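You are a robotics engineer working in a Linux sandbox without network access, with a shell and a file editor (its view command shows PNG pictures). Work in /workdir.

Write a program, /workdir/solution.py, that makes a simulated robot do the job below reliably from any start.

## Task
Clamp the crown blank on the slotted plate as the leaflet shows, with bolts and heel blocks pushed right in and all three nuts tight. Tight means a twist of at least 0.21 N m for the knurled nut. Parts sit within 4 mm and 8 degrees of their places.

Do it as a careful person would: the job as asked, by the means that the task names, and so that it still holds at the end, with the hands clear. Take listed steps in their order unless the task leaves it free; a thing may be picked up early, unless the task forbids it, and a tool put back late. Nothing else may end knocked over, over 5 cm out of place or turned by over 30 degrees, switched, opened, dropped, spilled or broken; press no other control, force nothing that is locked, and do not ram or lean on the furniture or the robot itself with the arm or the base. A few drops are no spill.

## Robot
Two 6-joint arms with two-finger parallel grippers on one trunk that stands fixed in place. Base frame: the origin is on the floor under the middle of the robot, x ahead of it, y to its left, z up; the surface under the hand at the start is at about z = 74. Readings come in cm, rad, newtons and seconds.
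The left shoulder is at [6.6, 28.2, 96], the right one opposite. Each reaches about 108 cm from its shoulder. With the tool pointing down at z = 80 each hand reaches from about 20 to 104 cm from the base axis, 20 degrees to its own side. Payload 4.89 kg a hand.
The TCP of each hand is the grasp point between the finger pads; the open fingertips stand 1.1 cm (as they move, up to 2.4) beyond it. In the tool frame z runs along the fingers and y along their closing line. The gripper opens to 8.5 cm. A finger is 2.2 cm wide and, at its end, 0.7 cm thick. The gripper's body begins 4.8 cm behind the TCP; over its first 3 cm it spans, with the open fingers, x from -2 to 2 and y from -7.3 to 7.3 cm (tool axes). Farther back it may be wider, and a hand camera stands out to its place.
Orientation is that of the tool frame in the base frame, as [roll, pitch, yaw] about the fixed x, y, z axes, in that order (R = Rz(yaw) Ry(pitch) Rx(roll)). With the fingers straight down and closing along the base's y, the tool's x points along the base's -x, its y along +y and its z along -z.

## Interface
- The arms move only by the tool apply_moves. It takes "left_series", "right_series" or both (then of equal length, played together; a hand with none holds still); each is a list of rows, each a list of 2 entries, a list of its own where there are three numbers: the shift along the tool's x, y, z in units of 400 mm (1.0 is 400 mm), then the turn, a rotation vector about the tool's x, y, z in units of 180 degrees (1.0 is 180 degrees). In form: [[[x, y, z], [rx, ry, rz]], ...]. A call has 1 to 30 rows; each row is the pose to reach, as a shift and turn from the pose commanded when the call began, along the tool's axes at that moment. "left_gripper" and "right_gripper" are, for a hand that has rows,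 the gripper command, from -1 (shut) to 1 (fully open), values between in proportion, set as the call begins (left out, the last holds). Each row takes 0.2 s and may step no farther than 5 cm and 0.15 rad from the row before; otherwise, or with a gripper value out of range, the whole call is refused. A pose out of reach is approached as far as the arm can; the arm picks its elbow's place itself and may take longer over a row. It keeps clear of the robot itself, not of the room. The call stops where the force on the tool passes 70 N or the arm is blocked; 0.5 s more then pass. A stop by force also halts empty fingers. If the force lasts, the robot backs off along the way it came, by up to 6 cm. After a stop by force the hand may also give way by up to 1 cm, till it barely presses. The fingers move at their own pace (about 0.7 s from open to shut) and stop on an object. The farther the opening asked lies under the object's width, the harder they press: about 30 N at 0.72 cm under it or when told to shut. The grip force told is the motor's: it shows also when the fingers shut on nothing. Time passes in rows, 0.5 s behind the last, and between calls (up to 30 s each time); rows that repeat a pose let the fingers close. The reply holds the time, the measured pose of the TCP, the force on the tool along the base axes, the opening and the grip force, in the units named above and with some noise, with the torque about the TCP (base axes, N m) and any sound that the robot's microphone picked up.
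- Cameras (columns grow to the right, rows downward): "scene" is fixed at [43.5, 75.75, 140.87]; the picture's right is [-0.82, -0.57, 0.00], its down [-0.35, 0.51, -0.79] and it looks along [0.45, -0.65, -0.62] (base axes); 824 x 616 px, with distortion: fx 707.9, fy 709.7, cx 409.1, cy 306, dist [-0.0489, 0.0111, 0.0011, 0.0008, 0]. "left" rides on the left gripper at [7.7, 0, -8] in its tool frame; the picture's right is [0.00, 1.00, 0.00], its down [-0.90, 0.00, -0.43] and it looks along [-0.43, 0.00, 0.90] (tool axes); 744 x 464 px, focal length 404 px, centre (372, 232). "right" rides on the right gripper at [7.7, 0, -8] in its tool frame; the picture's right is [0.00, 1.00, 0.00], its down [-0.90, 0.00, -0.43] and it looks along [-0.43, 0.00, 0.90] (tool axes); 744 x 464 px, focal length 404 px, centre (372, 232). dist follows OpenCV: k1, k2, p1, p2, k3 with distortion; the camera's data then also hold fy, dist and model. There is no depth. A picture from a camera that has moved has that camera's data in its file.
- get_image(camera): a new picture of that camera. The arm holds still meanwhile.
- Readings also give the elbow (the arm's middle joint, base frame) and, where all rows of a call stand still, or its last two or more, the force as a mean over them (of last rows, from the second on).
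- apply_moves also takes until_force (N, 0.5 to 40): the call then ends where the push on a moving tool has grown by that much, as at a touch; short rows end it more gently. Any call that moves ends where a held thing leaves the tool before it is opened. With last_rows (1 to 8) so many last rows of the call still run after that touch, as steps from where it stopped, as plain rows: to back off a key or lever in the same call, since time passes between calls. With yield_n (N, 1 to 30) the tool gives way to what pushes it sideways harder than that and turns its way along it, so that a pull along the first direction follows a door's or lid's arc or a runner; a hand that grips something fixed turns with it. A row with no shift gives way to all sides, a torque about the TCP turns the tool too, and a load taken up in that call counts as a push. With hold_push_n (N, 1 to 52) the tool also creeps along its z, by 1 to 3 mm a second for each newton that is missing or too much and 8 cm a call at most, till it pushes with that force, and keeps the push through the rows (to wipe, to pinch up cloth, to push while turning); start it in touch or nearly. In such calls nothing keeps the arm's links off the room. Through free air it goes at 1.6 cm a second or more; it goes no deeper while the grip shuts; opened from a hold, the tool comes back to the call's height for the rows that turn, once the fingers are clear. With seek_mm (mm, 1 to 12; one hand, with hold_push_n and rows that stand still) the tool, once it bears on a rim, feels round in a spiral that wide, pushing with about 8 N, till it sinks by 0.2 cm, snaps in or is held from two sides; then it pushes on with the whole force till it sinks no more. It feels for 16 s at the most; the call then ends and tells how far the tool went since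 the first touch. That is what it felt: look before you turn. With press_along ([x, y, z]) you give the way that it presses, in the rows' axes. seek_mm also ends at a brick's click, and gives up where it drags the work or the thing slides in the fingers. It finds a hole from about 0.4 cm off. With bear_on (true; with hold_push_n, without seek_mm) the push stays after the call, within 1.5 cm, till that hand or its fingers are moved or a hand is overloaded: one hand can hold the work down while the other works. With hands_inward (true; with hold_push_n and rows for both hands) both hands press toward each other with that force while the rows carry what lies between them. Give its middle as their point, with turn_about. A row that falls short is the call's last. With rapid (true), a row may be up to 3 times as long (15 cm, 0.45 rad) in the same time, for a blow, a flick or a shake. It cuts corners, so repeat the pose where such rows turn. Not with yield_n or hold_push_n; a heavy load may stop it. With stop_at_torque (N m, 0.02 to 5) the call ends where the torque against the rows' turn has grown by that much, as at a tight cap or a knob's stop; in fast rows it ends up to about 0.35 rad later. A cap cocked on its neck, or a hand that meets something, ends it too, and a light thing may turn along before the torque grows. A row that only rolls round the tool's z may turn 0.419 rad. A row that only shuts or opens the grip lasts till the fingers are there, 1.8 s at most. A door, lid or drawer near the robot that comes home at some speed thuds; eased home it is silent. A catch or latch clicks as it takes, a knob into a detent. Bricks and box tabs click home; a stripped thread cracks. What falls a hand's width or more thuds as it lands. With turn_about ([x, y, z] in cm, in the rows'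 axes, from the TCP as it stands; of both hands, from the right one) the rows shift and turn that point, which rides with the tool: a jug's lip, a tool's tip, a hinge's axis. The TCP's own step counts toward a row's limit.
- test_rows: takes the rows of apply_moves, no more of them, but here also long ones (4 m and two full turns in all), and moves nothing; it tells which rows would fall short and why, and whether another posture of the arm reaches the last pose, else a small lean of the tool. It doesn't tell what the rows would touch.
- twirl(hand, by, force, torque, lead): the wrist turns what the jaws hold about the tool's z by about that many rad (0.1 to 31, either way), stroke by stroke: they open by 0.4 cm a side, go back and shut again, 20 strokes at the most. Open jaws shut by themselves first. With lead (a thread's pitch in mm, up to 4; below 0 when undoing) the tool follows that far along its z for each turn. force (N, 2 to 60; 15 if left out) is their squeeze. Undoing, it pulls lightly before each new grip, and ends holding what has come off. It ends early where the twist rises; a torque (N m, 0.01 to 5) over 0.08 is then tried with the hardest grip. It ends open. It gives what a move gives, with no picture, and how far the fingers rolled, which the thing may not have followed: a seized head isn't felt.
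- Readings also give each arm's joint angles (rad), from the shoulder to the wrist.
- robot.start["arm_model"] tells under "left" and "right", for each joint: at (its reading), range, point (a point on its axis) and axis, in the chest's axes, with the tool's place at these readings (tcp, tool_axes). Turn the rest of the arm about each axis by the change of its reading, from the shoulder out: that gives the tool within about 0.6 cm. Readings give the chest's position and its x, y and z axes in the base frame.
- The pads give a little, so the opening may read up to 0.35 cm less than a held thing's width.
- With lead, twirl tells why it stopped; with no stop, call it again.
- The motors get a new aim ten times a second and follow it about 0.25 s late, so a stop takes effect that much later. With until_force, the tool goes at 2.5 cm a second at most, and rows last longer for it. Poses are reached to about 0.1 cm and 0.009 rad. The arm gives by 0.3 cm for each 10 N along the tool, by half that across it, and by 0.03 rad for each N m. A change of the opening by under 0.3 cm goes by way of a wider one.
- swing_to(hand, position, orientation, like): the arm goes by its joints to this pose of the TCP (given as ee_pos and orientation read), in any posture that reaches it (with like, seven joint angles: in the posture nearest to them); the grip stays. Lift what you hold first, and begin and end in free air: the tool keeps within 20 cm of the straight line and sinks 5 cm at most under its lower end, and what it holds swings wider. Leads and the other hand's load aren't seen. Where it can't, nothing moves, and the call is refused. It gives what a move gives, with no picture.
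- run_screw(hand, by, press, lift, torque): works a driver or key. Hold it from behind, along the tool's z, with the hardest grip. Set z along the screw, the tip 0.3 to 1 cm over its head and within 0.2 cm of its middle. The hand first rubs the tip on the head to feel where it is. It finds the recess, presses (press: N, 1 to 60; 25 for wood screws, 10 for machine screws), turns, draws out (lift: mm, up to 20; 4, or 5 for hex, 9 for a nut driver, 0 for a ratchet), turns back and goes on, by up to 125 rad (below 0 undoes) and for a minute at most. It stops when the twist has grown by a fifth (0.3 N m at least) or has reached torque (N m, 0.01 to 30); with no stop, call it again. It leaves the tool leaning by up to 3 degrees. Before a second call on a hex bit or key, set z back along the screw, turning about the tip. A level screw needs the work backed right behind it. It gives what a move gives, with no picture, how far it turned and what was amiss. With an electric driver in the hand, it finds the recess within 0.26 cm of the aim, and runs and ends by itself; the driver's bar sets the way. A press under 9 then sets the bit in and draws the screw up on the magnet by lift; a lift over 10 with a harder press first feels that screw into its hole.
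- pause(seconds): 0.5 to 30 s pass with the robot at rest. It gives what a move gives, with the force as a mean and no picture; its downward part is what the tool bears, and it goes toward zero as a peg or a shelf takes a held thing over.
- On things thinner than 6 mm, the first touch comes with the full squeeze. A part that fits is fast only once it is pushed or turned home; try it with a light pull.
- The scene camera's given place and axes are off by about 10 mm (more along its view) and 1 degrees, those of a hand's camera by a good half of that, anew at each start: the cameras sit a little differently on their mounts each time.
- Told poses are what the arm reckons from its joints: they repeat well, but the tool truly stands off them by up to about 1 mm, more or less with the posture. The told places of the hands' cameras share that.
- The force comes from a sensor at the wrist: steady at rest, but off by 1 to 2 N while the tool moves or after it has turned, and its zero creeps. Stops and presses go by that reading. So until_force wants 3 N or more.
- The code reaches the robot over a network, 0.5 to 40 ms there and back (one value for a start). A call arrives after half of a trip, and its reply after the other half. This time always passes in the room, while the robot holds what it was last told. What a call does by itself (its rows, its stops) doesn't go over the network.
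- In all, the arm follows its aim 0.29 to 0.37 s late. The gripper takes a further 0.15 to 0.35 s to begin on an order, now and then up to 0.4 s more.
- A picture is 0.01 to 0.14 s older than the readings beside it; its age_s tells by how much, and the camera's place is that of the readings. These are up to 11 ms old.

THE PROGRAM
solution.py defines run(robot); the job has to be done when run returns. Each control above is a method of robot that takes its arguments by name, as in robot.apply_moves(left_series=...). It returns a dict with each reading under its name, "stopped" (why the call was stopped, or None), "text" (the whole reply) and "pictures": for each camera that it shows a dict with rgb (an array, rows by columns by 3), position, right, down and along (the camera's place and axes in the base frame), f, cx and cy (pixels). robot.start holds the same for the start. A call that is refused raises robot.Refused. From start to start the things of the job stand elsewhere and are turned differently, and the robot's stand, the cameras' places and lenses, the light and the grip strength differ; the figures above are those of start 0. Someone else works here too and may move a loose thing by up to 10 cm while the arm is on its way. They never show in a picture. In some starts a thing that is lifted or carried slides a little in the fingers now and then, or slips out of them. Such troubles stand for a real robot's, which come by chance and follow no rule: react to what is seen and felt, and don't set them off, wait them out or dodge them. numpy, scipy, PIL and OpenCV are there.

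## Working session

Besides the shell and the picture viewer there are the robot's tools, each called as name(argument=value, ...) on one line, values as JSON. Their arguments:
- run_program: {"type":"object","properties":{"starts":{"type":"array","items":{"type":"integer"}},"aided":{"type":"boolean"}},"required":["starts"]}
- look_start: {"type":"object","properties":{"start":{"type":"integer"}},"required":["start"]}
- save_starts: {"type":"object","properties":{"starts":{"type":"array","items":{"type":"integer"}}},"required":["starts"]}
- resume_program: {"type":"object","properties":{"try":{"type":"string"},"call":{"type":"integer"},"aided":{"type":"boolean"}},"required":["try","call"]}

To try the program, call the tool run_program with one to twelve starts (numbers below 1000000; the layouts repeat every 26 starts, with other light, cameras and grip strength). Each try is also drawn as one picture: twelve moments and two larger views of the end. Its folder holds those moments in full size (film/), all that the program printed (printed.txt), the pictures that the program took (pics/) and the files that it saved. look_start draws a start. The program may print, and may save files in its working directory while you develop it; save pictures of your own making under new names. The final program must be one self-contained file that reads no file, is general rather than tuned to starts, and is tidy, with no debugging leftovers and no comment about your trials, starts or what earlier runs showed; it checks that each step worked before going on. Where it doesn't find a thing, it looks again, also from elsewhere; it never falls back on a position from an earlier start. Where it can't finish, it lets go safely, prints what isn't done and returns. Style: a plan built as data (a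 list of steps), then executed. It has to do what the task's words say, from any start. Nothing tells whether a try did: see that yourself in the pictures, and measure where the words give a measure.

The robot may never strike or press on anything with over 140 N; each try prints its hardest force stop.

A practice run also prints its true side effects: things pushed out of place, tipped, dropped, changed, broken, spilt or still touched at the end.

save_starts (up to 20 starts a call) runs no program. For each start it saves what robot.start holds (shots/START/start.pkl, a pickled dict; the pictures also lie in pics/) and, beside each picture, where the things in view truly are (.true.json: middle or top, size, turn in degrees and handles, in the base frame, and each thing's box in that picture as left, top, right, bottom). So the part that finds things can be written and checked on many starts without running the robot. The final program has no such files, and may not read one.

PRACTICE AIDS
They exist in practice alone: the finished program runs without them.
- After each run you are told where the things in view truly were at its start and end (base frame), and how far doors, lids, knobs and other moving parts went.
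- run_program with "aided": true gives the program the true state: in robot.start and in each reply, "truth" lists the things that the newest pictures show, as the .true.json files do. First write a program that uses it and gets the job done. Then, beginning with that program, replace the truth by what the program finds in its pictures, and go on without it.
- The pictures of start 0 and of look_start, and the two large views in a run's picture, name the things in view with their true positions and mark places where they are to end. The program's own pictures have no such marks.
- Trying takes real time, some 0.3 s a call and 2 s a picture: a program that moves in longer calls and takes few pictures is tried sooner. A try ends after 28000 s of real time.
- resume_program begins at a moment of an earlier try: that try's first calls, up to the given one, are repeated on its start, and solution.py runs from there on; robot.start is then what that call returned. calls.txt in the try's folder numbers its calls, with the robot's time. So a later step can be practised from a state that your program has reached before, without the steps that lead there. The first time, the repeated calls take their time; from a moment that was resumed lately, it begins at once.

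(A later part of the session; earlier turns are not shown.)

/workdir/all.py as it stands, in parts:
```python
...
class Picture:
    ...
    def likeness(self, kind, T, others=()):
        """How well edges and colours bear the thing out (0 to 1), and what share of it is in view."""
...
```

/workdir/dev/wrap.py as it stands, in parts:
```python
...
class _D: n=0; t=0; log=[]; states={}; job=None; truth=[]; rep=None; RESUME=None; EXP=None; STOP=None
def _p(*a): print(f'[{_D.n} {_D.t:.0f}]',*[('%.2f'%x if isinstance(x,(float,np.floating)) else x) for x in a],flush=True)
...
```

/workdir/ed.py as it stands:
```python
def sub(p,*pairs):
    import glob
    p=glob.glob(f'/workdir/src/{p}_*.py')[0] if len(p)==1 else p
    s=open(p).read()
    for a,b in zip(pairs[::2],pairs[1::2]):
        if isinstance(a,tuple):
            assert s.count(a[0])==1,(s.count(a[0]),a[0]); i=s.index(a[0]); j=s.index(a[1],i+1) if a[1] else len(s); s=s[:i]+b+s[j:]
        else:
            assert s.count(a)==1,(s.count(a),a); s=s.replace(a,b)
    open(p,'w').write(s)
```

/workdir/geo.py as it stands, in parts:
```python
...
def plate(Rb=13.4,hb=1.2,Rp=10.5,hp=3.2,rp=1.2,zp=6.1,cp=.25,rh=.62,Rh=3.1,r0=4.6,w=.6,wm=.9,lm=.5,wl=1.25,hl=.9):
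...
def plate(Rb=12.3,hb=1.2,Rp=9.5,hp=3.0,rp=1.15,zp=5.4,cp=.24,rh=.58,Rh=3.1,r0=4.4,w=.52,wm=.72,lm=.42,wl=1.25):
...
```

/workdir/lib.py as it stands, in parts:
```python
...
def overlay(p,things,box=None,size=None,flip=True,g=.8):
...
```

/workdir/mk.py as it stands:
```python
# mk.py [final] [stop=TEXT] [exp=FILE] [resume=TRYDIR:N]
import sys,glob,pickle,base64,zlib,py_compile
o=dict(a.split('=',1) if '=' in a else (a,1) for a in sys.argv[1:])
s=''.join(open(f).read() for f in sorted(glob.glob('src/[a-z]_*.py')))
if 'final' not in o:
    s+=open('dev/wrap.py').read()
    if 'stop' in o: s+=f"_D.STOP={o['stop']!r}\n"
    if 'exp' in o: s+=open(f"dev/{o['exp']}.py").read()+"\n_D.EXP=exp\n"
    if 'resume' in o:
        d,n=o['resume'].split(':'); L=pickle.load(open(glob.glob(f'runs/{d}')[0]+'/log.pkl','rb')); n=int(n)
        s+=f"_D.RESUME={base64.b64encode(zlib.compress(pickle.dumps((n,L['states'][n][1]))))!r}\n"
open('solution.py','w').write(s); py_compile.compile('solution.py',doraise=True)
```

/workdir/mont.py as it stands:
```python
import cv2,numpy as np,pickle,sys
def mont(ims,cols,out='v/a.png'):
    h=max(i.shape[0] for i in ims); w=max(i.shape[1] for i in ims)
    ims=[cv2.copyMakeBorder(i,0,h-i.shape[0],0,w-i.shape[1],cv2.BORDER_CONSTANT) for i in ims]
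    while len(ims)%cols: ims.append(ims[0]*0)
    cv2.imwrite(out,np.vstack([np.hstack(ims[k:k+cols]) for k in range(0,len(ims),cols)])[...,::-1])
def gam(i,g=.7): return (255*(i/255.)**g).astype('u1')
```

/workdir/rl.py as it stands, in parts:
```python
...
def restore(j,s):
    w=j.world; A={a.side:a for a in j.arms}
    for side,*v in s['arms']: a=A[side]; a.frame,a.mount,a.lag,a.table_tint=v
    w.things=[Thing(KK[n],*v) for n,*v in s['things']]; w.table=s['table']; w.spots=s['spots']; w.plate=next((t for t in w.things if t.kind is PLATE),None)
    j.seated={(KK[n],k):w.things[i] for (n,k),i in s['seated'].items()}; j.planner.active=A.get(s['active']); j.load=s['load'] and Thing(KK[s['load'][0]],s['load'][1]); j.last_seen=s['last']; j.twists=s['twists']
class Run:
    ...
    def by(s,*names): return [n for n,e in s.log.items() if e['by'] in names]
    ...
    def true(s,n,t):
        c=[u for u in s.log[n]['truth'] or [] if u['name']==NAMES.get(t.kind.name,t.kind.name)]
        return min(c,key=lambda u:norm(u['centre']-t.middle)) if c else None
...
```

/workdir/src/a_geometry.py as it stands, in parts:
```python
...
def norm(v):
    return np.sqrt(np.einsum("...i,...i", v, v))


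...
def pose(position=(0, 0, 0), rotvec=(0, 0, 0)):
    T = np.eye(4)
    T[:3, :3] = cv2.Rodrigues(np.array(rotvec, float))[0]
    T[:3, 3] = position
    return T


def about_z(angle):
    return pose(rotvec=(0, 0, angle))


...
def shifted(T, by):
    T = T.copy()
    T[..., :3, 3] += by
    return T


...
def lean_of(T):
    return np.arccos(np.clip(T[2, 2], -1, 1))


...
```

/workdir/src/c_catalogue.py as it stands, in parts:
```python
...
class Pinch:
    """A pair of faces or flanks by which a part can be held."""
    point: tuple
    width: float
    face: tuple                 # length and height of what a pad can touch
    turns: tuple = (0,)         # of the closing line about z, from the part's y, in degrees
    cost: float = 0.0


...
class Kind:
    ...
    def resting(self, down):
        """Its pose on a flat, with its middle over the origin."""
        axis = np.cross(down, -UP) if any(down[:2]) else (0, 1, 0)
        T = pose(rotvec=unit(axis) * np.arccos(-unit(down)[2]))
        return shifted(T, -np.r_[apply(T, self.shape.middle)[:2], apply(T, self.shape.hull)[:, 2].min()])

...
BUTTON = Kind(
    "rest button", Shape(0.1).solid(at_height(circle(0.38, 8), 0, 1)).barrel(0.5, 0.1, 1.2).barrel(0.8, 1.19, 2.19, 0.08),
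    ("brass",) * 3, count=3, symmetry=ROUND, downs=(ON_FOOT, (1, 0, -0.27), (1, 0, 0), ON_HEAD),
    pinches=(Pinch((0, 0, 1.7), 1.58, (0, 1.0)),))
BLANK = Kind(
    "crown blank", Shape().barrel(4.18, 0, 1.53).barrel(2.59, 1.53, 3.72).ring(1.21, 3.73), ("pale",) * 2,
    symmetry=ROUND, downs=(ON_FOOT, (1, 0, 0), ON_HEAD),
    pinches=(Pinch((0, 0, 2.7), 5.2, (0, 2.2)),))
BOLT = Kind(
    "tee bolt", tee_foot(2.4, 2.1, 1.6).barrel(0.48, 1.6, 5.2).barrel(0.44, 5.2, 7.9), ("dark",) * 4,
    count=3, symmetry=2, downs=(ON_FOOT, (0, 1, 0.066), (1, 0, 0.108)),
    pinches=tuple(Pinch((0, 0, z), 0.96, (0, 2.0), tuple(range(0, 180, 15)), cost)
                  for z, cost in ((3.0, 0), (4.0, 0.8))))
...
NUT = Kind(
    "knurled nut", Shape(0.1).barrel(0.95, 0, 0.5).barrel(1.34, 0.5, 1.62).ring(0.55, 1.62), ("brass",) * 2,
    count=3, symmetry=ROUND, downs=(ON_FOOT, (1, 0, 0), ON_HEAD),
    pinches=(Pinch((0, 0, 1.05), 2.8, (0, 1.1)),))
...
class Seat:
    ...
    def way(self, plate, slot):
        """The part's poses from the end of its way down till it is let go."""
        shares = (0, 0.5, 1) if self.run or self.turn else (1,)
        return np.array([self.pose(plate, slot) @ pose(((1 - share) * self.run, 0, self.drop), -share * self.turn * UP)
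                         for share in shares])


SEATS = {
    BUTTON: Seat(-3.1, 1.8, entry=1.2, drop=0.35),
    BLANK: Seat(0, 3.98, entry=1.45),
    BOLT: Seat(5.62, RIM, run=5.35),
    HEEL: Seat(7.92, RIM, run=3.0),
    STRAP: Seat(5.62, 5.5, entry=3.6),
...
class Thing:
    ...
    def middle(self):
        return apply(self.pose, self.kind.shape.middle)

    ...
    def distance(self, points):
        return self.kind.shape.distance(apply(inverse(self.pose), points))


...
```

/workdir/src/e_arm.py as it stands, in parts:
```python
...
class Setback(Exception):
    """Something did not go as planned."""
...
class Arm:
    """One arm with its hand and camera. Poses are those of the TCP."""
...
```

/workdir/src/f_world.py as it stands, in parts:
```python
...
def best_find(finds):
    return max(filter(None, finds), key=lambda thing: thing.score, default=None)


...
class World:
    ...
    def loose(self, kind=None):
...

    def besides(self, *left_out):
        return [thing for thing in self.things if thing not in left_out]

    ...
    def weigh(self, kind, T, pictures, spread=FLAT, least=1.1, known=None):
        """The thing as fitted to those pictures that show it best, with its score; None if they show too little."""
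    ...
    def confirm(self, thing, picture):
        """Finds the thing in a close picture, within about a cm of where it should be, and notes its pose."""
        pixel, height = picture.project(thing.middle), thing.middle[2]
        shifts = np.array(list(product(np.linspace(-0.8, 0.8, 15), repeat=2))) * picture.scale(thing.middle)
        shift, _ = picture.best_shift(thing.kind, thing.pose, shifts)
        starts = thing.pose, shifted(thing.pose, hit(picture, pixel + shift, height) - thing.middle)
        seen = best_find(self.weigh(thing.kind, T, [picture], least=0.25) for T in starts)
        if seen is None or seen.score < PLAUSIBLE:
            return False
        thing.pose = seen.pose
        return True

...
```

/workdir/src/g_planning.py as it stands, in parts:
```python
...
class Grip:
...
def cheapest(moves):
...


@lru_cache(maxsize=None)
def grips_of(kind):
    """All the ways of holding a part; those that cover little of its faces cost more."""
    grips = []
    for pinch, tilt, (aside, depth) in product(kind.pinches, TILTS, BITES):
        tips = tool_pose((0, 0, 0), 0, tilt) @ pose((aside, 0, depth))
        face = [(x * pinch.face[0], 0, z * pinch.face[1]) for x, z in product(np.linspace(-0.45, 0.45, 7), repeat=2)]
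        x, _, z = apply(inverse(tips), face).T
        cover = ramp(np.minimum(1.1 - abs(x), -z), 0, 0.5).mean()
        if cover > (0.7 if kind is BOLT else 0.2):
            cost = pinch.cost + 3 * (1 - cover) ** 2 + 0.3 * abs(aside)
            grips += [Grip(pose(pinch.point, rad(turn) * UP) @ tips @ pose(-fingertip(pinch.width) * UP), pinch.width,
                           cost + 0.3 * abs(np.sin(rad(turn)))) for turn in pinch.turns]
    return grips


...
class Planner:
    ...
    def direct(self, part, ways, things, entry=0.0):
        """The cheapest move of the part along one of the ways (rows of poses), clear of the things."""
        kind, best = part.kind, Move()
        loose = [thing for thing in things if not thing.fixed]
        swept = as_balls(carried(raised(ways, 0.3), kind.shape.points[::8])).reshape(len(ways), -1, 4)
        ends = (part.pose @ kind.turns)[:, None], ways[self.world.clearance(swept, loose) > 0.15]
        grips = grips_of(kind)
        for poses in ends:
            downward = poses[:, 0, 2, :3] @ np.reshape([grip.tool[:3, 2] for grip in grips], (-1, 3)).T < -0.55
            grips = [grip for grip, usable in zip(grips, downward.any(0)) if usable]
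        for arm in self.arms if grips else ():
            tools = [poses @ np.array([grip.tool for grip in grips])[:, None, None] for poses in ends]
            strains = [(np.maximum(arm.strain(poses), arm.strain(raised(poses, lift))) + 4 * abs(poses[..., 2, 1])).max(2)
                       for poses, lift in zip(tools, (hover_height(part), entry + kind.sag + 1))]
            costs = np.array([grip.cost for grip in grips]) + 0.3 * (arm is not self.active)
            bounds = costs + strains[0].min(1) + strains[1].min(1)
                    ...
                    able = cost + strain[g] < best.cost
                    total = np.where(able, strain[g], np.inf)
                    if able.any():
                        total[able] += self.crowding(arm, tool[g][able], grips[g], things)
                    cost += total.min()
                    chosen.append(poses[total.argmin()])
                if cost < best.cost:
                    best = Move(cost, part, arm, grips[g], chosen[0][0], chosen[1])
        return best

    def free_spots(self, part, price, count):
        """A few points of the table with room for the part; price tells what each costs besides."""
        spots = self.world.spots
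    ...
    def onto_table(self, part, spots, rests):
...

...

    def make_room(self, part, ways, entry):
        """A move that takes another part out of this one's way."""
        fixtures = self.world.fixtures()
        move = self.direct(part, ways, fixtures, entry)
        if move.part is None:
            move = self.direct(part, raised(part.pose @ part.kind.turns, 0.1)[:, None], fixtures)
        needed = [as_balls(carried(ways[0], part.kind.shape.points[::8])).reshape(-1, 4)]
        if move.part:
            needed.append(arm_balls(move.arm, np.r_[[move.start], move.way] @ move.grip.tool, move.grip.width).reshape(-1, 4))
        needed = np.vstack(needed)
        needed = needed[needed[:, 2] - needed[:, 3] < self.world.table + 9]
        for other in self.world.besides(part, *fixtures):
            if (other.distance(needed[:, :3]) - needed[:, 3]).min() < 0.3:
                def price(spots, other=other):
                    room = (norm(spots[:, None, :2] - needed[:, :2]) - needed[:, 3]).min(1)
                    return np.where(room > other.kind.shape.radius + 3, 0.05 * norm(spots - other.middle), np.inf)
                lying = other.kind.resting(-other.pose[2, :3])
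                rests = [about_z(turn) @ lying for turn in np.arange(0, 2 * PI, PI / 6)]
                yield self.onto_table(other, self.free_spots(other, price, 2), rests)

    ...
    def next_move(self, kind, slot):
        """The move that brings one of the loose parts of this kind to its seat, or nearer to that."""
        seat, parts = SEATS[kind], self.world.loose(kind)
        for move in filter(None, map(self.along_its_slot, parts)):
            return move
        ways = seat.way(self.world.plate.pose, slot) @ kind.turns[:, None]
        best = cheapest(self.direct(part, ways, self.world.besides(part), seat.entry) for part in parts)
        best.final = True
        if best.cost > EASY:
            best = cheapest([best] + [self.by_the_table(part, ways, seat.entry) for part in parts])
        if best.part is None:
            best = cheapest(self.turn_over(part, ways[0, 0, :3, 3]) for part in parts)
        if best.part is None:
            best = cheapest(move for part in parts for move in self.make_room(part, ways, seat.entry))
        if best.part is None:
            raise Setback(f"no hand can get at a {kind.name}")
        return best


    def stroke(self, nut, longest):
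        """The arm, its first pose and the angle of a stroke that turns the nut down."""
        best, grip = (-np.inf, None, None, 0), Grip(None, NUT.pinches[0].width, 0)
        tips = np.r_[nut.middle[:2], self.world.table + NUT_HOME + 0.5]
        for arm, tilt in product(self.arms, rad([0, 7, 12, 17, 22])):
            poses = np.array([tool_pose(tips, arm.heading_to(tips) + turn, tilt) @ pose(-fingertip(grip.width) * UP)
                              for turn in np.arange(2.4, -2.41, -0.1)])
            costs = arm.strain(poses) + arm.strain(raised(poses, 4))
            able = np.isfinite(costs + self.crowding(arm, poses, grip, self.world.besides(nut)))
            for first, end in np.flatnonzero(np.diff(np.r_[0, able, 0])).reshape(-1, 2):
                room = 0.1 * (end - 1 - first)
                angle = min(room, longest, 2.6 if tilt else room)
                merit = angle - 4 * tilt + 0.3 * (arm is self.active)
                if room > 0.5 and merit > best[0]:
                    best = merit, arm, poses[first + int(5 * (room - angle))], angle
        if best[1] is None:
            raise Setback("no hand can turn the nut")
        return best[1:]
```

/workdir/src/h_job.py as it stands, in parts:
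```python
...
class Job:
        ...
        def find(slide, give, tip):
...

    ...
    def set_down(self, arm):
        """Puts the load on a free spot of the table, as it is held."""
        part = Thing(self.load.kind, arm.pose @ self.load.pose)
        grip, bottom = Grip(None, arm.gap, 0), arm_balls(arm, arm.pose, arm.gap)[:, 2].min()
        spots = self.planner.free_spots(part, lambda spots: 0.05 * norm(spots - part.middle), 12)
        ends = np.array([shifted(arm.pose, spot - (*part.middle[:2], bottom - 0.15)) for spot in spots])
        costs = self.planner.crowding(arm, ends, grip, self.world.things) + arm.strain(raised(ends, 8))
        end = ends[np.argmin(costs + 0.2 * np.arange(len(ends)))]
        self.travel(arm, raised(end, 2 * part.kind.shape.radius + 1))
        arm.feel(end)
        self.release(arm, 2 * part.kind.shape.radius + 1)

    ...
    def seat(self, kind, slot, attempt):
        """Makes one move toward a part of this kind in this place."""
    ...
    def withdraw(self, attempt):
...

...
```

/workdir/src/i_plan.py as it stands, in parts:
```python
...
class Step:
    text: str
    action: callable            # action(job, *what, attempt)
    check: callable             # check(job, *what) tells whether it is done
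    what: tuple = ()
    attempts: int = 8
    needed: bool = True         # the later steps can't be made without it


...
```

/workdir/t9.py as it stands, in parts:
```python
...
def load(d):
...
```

```bash
cd /workdir && cat > t17.py <<'E'
from rl import *
r=Run('018_start114'); j=r.job
n=max(k for k,v in r.states.items() if 'near slot' in v[0] or 'let go' in v[0]); restore(j,r.states[n][1])
for t in j.world.things: print(t.kind.name,t.middle.round(1),t.fixed,round(t.score,2),round(lean_of(t.pose),2),end='; ')
p=j.world.loose(BUTTON)[0]; print(p.pose.round(2))
ns=r.by('view')[-3:]; print(ns, r.true(ns[-1],p))
ims=[overlay(r.pic(k),[p],p,300) for k in ns]
r=Run('018_start119')
for k in (117,119):
    pic=r.pic(k); w=r.job.world; t=Thing(BOLT,SEATS[BOLT].pose(w.plate.pose,2)); t2=replace(t); w.things=[x for x in w.things if x.kind is not BOLT or norm(x.middle-t.middle)>2]
    print(w.confirm(t2,pic),t2.middle-t.middle,pic.likeness(BOLT,t.pose,w.things),pic.likeness(BOLT,t2.pose,w.things))
    ims+=[overlay(pic,[t],t,300),overlay(pic,[t2],t,300)]
ims.append(overlay(pic,[],t,300))
cv2.imwrite('v/a.png',np.vstack([np.hstack(ims[:4]),np.hstack(ims[4:])])[...,::-1])
E
python3 t17.py; head -12 lib.py
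```

```text
slotted plate [83.  -6.1 76.7] True 1.0 0.0; leaflet [111.5 -15.2  87.4] True 1.0 0.0; heel block [72.8 11.8 76.2] False 0.71 0.0; heel block [84.6 12.6 76.2] False 0.72 0.0; heel block [84.4 29.8 76.2] False 0.72 0.0; strap clamp [65.1 12.7 74.7] False 0.8 0.0; strap clamp [77.7 33.6 74.7] False 0.8 0.0; strap clamp [80.  24.6 74.7] False 0.78 0.0; tee bolt [97.7 22.9 78. ] False 0.68 0.0; tee bolt [88.2  8.  78. ] False 0.69 0.0; tee bolt [95.7 13.3 78. ] False 0.63 0.0; crown blank [ 72.1 -20.9  75.9] False 0.8 0.0; knurled nut [ 68.8 -31.3  74.9] False 0.86 0.0; knurled nut [ 77.  -36.5  74.9] False 0.83 0.0; rack [ 89.  -35.8  75.2] False 0.66 0.0; washer [ 88.5 -41.3  76. ] False 0.75 0.0; knurled nut [ 62.9 -33.9  74.9] False 0.88 0.0; rest button [81.5 -3.5 76.9] True 1.0 0.0; washer [ 90.7 -36.6  76. ] False 0.71 0.0; washer [ 93.  -31.9  76. ] False 0.71 0.0; rest button [ 63.4 -49.1  75.1] False 0.75 3.14; rest button [81.4 -8.8 76.9] True 1.0 0.0; [[ -1.    -0.     0.    63.36]
 [ -0.     1.    -0.   -49.1 ]
 [ -0.    -0.    -1.    76.23]
 [  0.     0.     0.     1.  ]]
[50, 52, 54] {'name': 'rest button', 'centre': [63.4, -49.0, 75.1], 'size': [1.6, 1.6, 2.2], 'yaw': 0.0, 'tilt': 180, 'foot_top_z': [74.0, 76.2]}
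True [-0.29 -0.47  0.  ] (np.float64(0.5997867339192927), np.float64(0.5146666666666667)) (np.float64(0.6624703256410944), np.float64(0.4267352185089974))
True [ 0.   -0.04  0.  ] (np.float64(0.6285090972886241), np.float64(0.5119363395225465)) (np.float64(0.6591483471790394), np.float64(0.48320413436692505))
import glob,pickle,time,sys
exec(compile(''.join(open(f).read() for f in sorted(glob.glob('src/[a-z]_*.py'))),'all.py','exec'))
open('all.py','w').write(''.join(open(f).read() for f in sorted(glob.glob('src/[a-z]_*.py'))))
from mont import mont,gam
np.set_printoptions(suppress=True,precision=2,linewidth=170)
def overlay(p,things,box=None,size=None,flip=True,g=.8):
    if box is None: box=(0,0,744,464)
    elif isinstance(box,Thing):
        uv=p.project(box.hull); c=(uv.min(0)+uv.max(0))/2; h=np.ptp(uv,axis=0).max()/2+12; box=(*(c-h),*(c+h))
    sc=(size or 744)/(box[2]-box[0])
    M=np.array([[-sc,0,sc*box[2]],[0,-sc,sc*box[3]]]); im=cv2.warpAffine(gam(p.image,g),M,(int(round((box[2]-box[0])*sc)),int(round((box[3]-box[1])*sc))),flags=cv2.INTER_CUBIC)
    for t in things:
```

View /workdir/v/a.png

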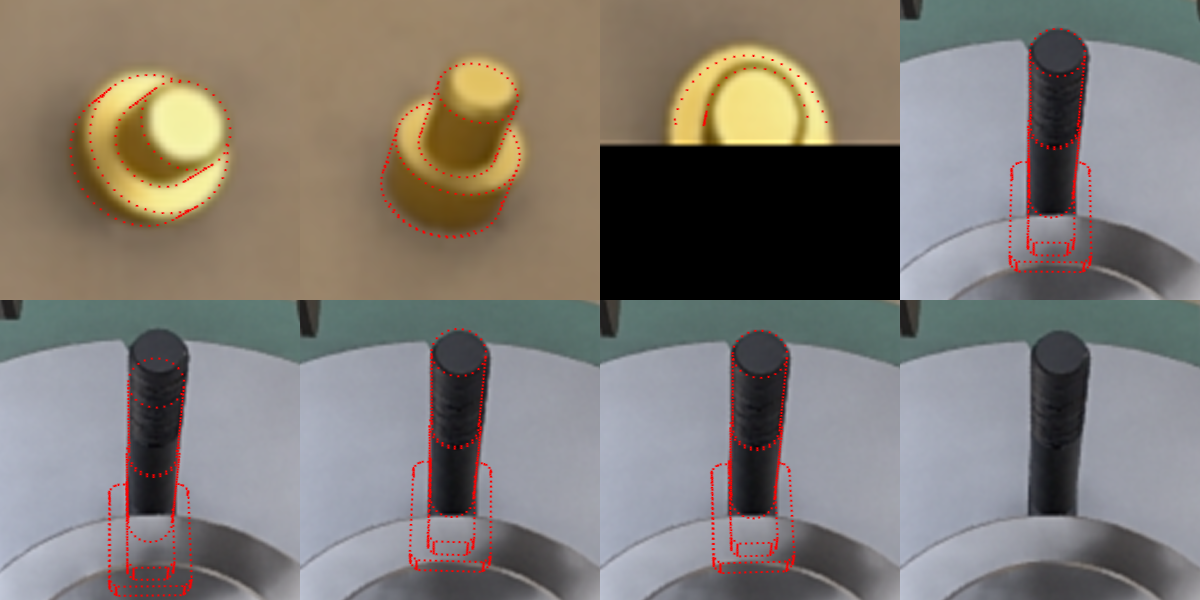

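```bash
cd /workdir && cat > t18.py <<'E'
# planner test: every kind x every down x random places; perfect execution
from rl import *
rng=np.random.default_rng(int(sys.argv[2]) if len(sys.argv)>2 else 0)
RS=[Run(d) for d in ('018_start104','018_start115','018_start113')]
for kind in [k for k in SEATS if any(w in k.name for w in sys.argv[1].split(','))]:
  for down in kind.downs:
    out=[]
    for trial in range(9):
        r=RS[trial%3]; j=r.job; ns=[k for k,v in r.states.items() if kind.name in v[0] and 'seat' in v[0]]
        restore(j,r.states[ns[-1]][1]); w=j.world; slot=[s for s in range(kind.count) if (kind,s) not in j.seated][0]
        p=w.loose(kind)[0]
        while 1:
            spot=np.array([rng.uniform(57,103),rng.uniform(-52,52),w.table])
            p.pose=shifted(about_z(rng.uniform(0,7))@kind.resting(down),spot)
            if min(t.distance(p.hull).min() for t in w.besides(p))>.8: break
        s=''; t0=time.time()
        for k in range(7):
            try: m=j.planner.next_move(kind,slot)
            except Setback: s+='X(%d,%d)'%tuple(spot[:2]); break
            s+=m.arm.side[0] if m.part is p else 'o'; m.part.pose=m.way[-1]; j.planner.active=m.arm
            if m.final: break
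        else: s+='LOOP'
        out.append(s+('/%ds'%(time.time()-t0) if time.time()-t0>10 else ''))
    print(kind.name,down,' '.join(out),flush=True)
E
export OMP_NUM_THREADS=1; (python3 t18.py button,blank,bolt,washer > /tmp/a.txt 2>&1 & python3 t18.py heel,strap,nut > /tmp/b.txt 2>&1; wait); cat /tmp/a.txt /tmp/b.txt
```

```text
rest button (0, 0, -1) r l l r l l l l l
rest button (1, 0, -0.27) ll rr l rl lr l ll lr X(100,-4)
rest button (1, 0, 0) ll X(99,-40) X(99,48) X(96,50) lr ll ll rr ll
rest button (0, 0, 1) X(60,35) X(82,-25) X(97,-28) X(70,8) X(94,6) oooX(75,33) oX(75,42) X(57,-14) X(100,-38)
crown blank (0, 0, -1) l l l r r l l r r
crown blank (1, 0, 0) ll r l l X(87,43) l l r l
crown blank (0, 0, 1) rll rr rl lr lr rr rll rr rl
tee bolt (0, 0, -1) r l l l rr r r l r
tee bolt (0, 1, 0.066) X(80,-7)/10s X(65,46) X(96,33) X(78,33) X(95,26) X(98,33) X(91,-42) X(75,-30) X(61,-51)
tee bolt (1, 0, 0.108) X(64,8) X(89,49) X(102,35) X(81,-28) X(87,27) X(65,49) oX(89,35)/13s X(73,7)/13s X(100,-11)
washer (0, 0, -1) l r r l r l rl r r
heel block (0, 0, -1) r l l l r l l ll l
heel block (1, 0, 0) l r r X(93,-28) r r l l l
heel block (0, 1, 0) ll X(99,-40) X(99,48) ll ll ll ll ll ll
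heel block (0, 0, 1) lrr rX(97,-28) lX(75,33) ll ll lr rX(87,-23) rr ll
strap clamp (0, 0, -1) l r l ll ll r l r r
strap clamp (0, 1, 0) ll/12s ll/15s X(60,0)/16s ll/15s rr/15s X(97,-2) ll/14s rr/14s ll/15s
strap clamp (0, -1, 0) ll/11s ll/12s ll ll ll/13s ll/12s ll rr/20s X(91,36)
knurled nut (0, 0, -1) l l r r r l l r r
knurled nut (1, 0, 0) l l l r r r r l l
knurled nut (0, 0, 1) lr rX(98,-16) rr rX(83,-32) rl lX(67,25) rX(90,-43) ll lX(96,33)
```

```bash
cd /workdir && cat > /tmp/e.py <<'E'
import sys; sys.path.insert(0,'/workdir')
from ed import sub
sub('c','pinches=(Pinch((0, 0, 1.7), 1.58, (0, 1.0)),))','pinches=(Pinch((0, 0, 1.7), 1.58, (0, 1.0)), Pinch((0, 0, 0.6), 0.96, (0, 1.0), cost=2)))')
sub('g','    width: float\n    cost: float\n','    width: float\n    cost: float = 0.0\n',
 'def grips_of(kind):\n    """All the ways of holding a part; those that cover little of its faces cost more."""',
 'def grips_of(kind, least):\n    """The ways of holding a part that cover this least share of its faces; the less, the more they cost."""',
 'if cover > (0.7 if kind is BOLT else 0.2):','if cover > least:',
 '        grips = grips_of(kind)\n','        grips = grips_of(kind, 0.7 if kind is BOLT and ways.shape[1] > 1 else 0.2)\n',
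 'Grip(None, NUT.pinches[0].width, 0)','Grip(None, NUT.pinches[0].width)',
 '    def make_room(self','''    def fetch(self, part):
        """A move that lays the part down as it lies, but where the hands have most play and with its top toward them."""
        def price(spots):
            return 0.1 * np.min([norm((spots - arm.base)[:, :2]) for arm in self.arms], 0)
        rests = [rest for rest in part.kind.rests
                 if abs(lean_of(rest) - lean_of(part.pose)) < 0.8 and rest[0, 2] < 0.01 - 0.9 * np.sin(lean_of(rest))]
        return self.onto_table(part, (spot for spot in self.free_spots(part, price, 3) if norm(spot - part.middle) > 5), rests)

    def make_room(self''',
 '''        if best.part is None:
            best = cheapest(move for part in parts for move in self.make_room(part, ways, seat.entry))
''','''        if best.part is None:
            best = cheapest(move for part in parts for move in self.make_room(part, ways, seat.entry))
        if best.part is None:
            best = cheapest(map(self.fetch, parts))
''','        return best\n\n\n    def stroke','        return best\n\n    def stroke')
sub('h','Grip(None, arm.gap, 0)','Grip(None, arm.gap)')
sub('f','''        seen = best_find(self.weigh(thing.kind, T, [picture], least=0.25) for T in starts)
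''','''        finds = filter(None, (self.weigh(thing.kind, T, [picture], least=0.25) for T in starts))
        seen = max(finds, key=lambda find: find.score - 0.15 * norm(find.middle - thing.middle), default=None)
''')
sub('i','attempts: int = 8','attempts: int = 12')
E
python3 /tmp/e.py; export OMP_NUM_THREADS=1; (python3 t18.py button,blank,bolt,washer > /tmp/a.txt 2>&1 & python3 t18.py heel,strap,nut > /tmp/b.txt 2>&1; wait); cat /tmp/a.txt /tmp/b.txt
```

```text
rest button (0, 0, -1) r l l r l l l l l
rest button (1, 0, -0.27) ll rr l rl lr l ll lr X(100,-4)
rest button (1, 0, 0) ll rrr lll X(96,50) lr ll ll rr ll
rest button (0, 0, 1) lll rrr rrl lll rrr olll lll rrr rrl
crown blank (0, 0, -1) l l l r r l l r r
crown blank (1, 0, 0) ll r l l ll l l r l
crown blank (0, 0, 1) rll rr rl lr lr rr rll rr rl
tee bolt (0, 0, -1) r l l l rr r r l r
tee bolt (0, 1, 0.066) ll/14s ll ll X(78,33) lll/12s ll rl rr/10s rr
tee bolt (1, 0, 0.108) ll/14s ll X(102,35) rl lll ll oll/32s ll rrr
washer (0, 0, -1) l r r l r l rl r r
heel block (0, 0, -1) r l l l r l l ll l
heel block (1, 0, 0) l r r rr r r l l l
heel block (0, 1, 0) ll rrr X(99,48) ll ll ll ll ll ll
heel block (0, 0, 1) lrr rrr lrr ll ll lr rrr rr ll
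strap clamp (0, 0, -1) l r l ll ll r l r r
strap clamp (0, 1, 0) ll/18s ll/16s lll/24s ll/23s rr/16s X(97,-2) ll/13s rr/16s ll/18s
strap clamp (0, -1, 0) ll/15s ll/16s ll ll ll ll/14s ll rr/20s lll/13s
knurled nut (0, 0, -1) l l r r r l l r r
knurled nut (1, 0, 0) l l l r r r r l l
knurled nut (0, 0, 1) lr rrr rr rrr rl lll rrr ll lll
```

```bash
cd /workdir && cat > dev/drop.py <<'E'
# dev stress: lets carried parts fall at random
_rng=np.random.default_rng(); _play=Arm.play
def _dplay(a,poses,gap=None,**k):
    f=_sys._getframe; j=_D.job
    if j.load and f(1).f_code.co_name=='move' and f(2).f_code.co_name=='travel' and f(3).f_code.co_name=='bring' and len(poses)>5 and _rng.random()<(.35 if j.load.kind in (BOLT,BLANK) else .22):
        n=min(len(poses),7) if _rng.random()<.6 else _rng.integers(4,len(poses)+1)
        _play(a,poses[:n-3]); _play(a,poses[n-3:n],a.gap+.7); _p('DROP',j.load.kind.name,a.pose[:3,3].round(1)); _play(a,[a.pose],0)
        raise Setback('slipped')
    return _play(a,poses,gap,**k)
Arm.play=_dplay
def exp(j,R): j.withdraw(0)
E
python3 mk.py stop="run the" exp=drop
```

```text
(no output)
```

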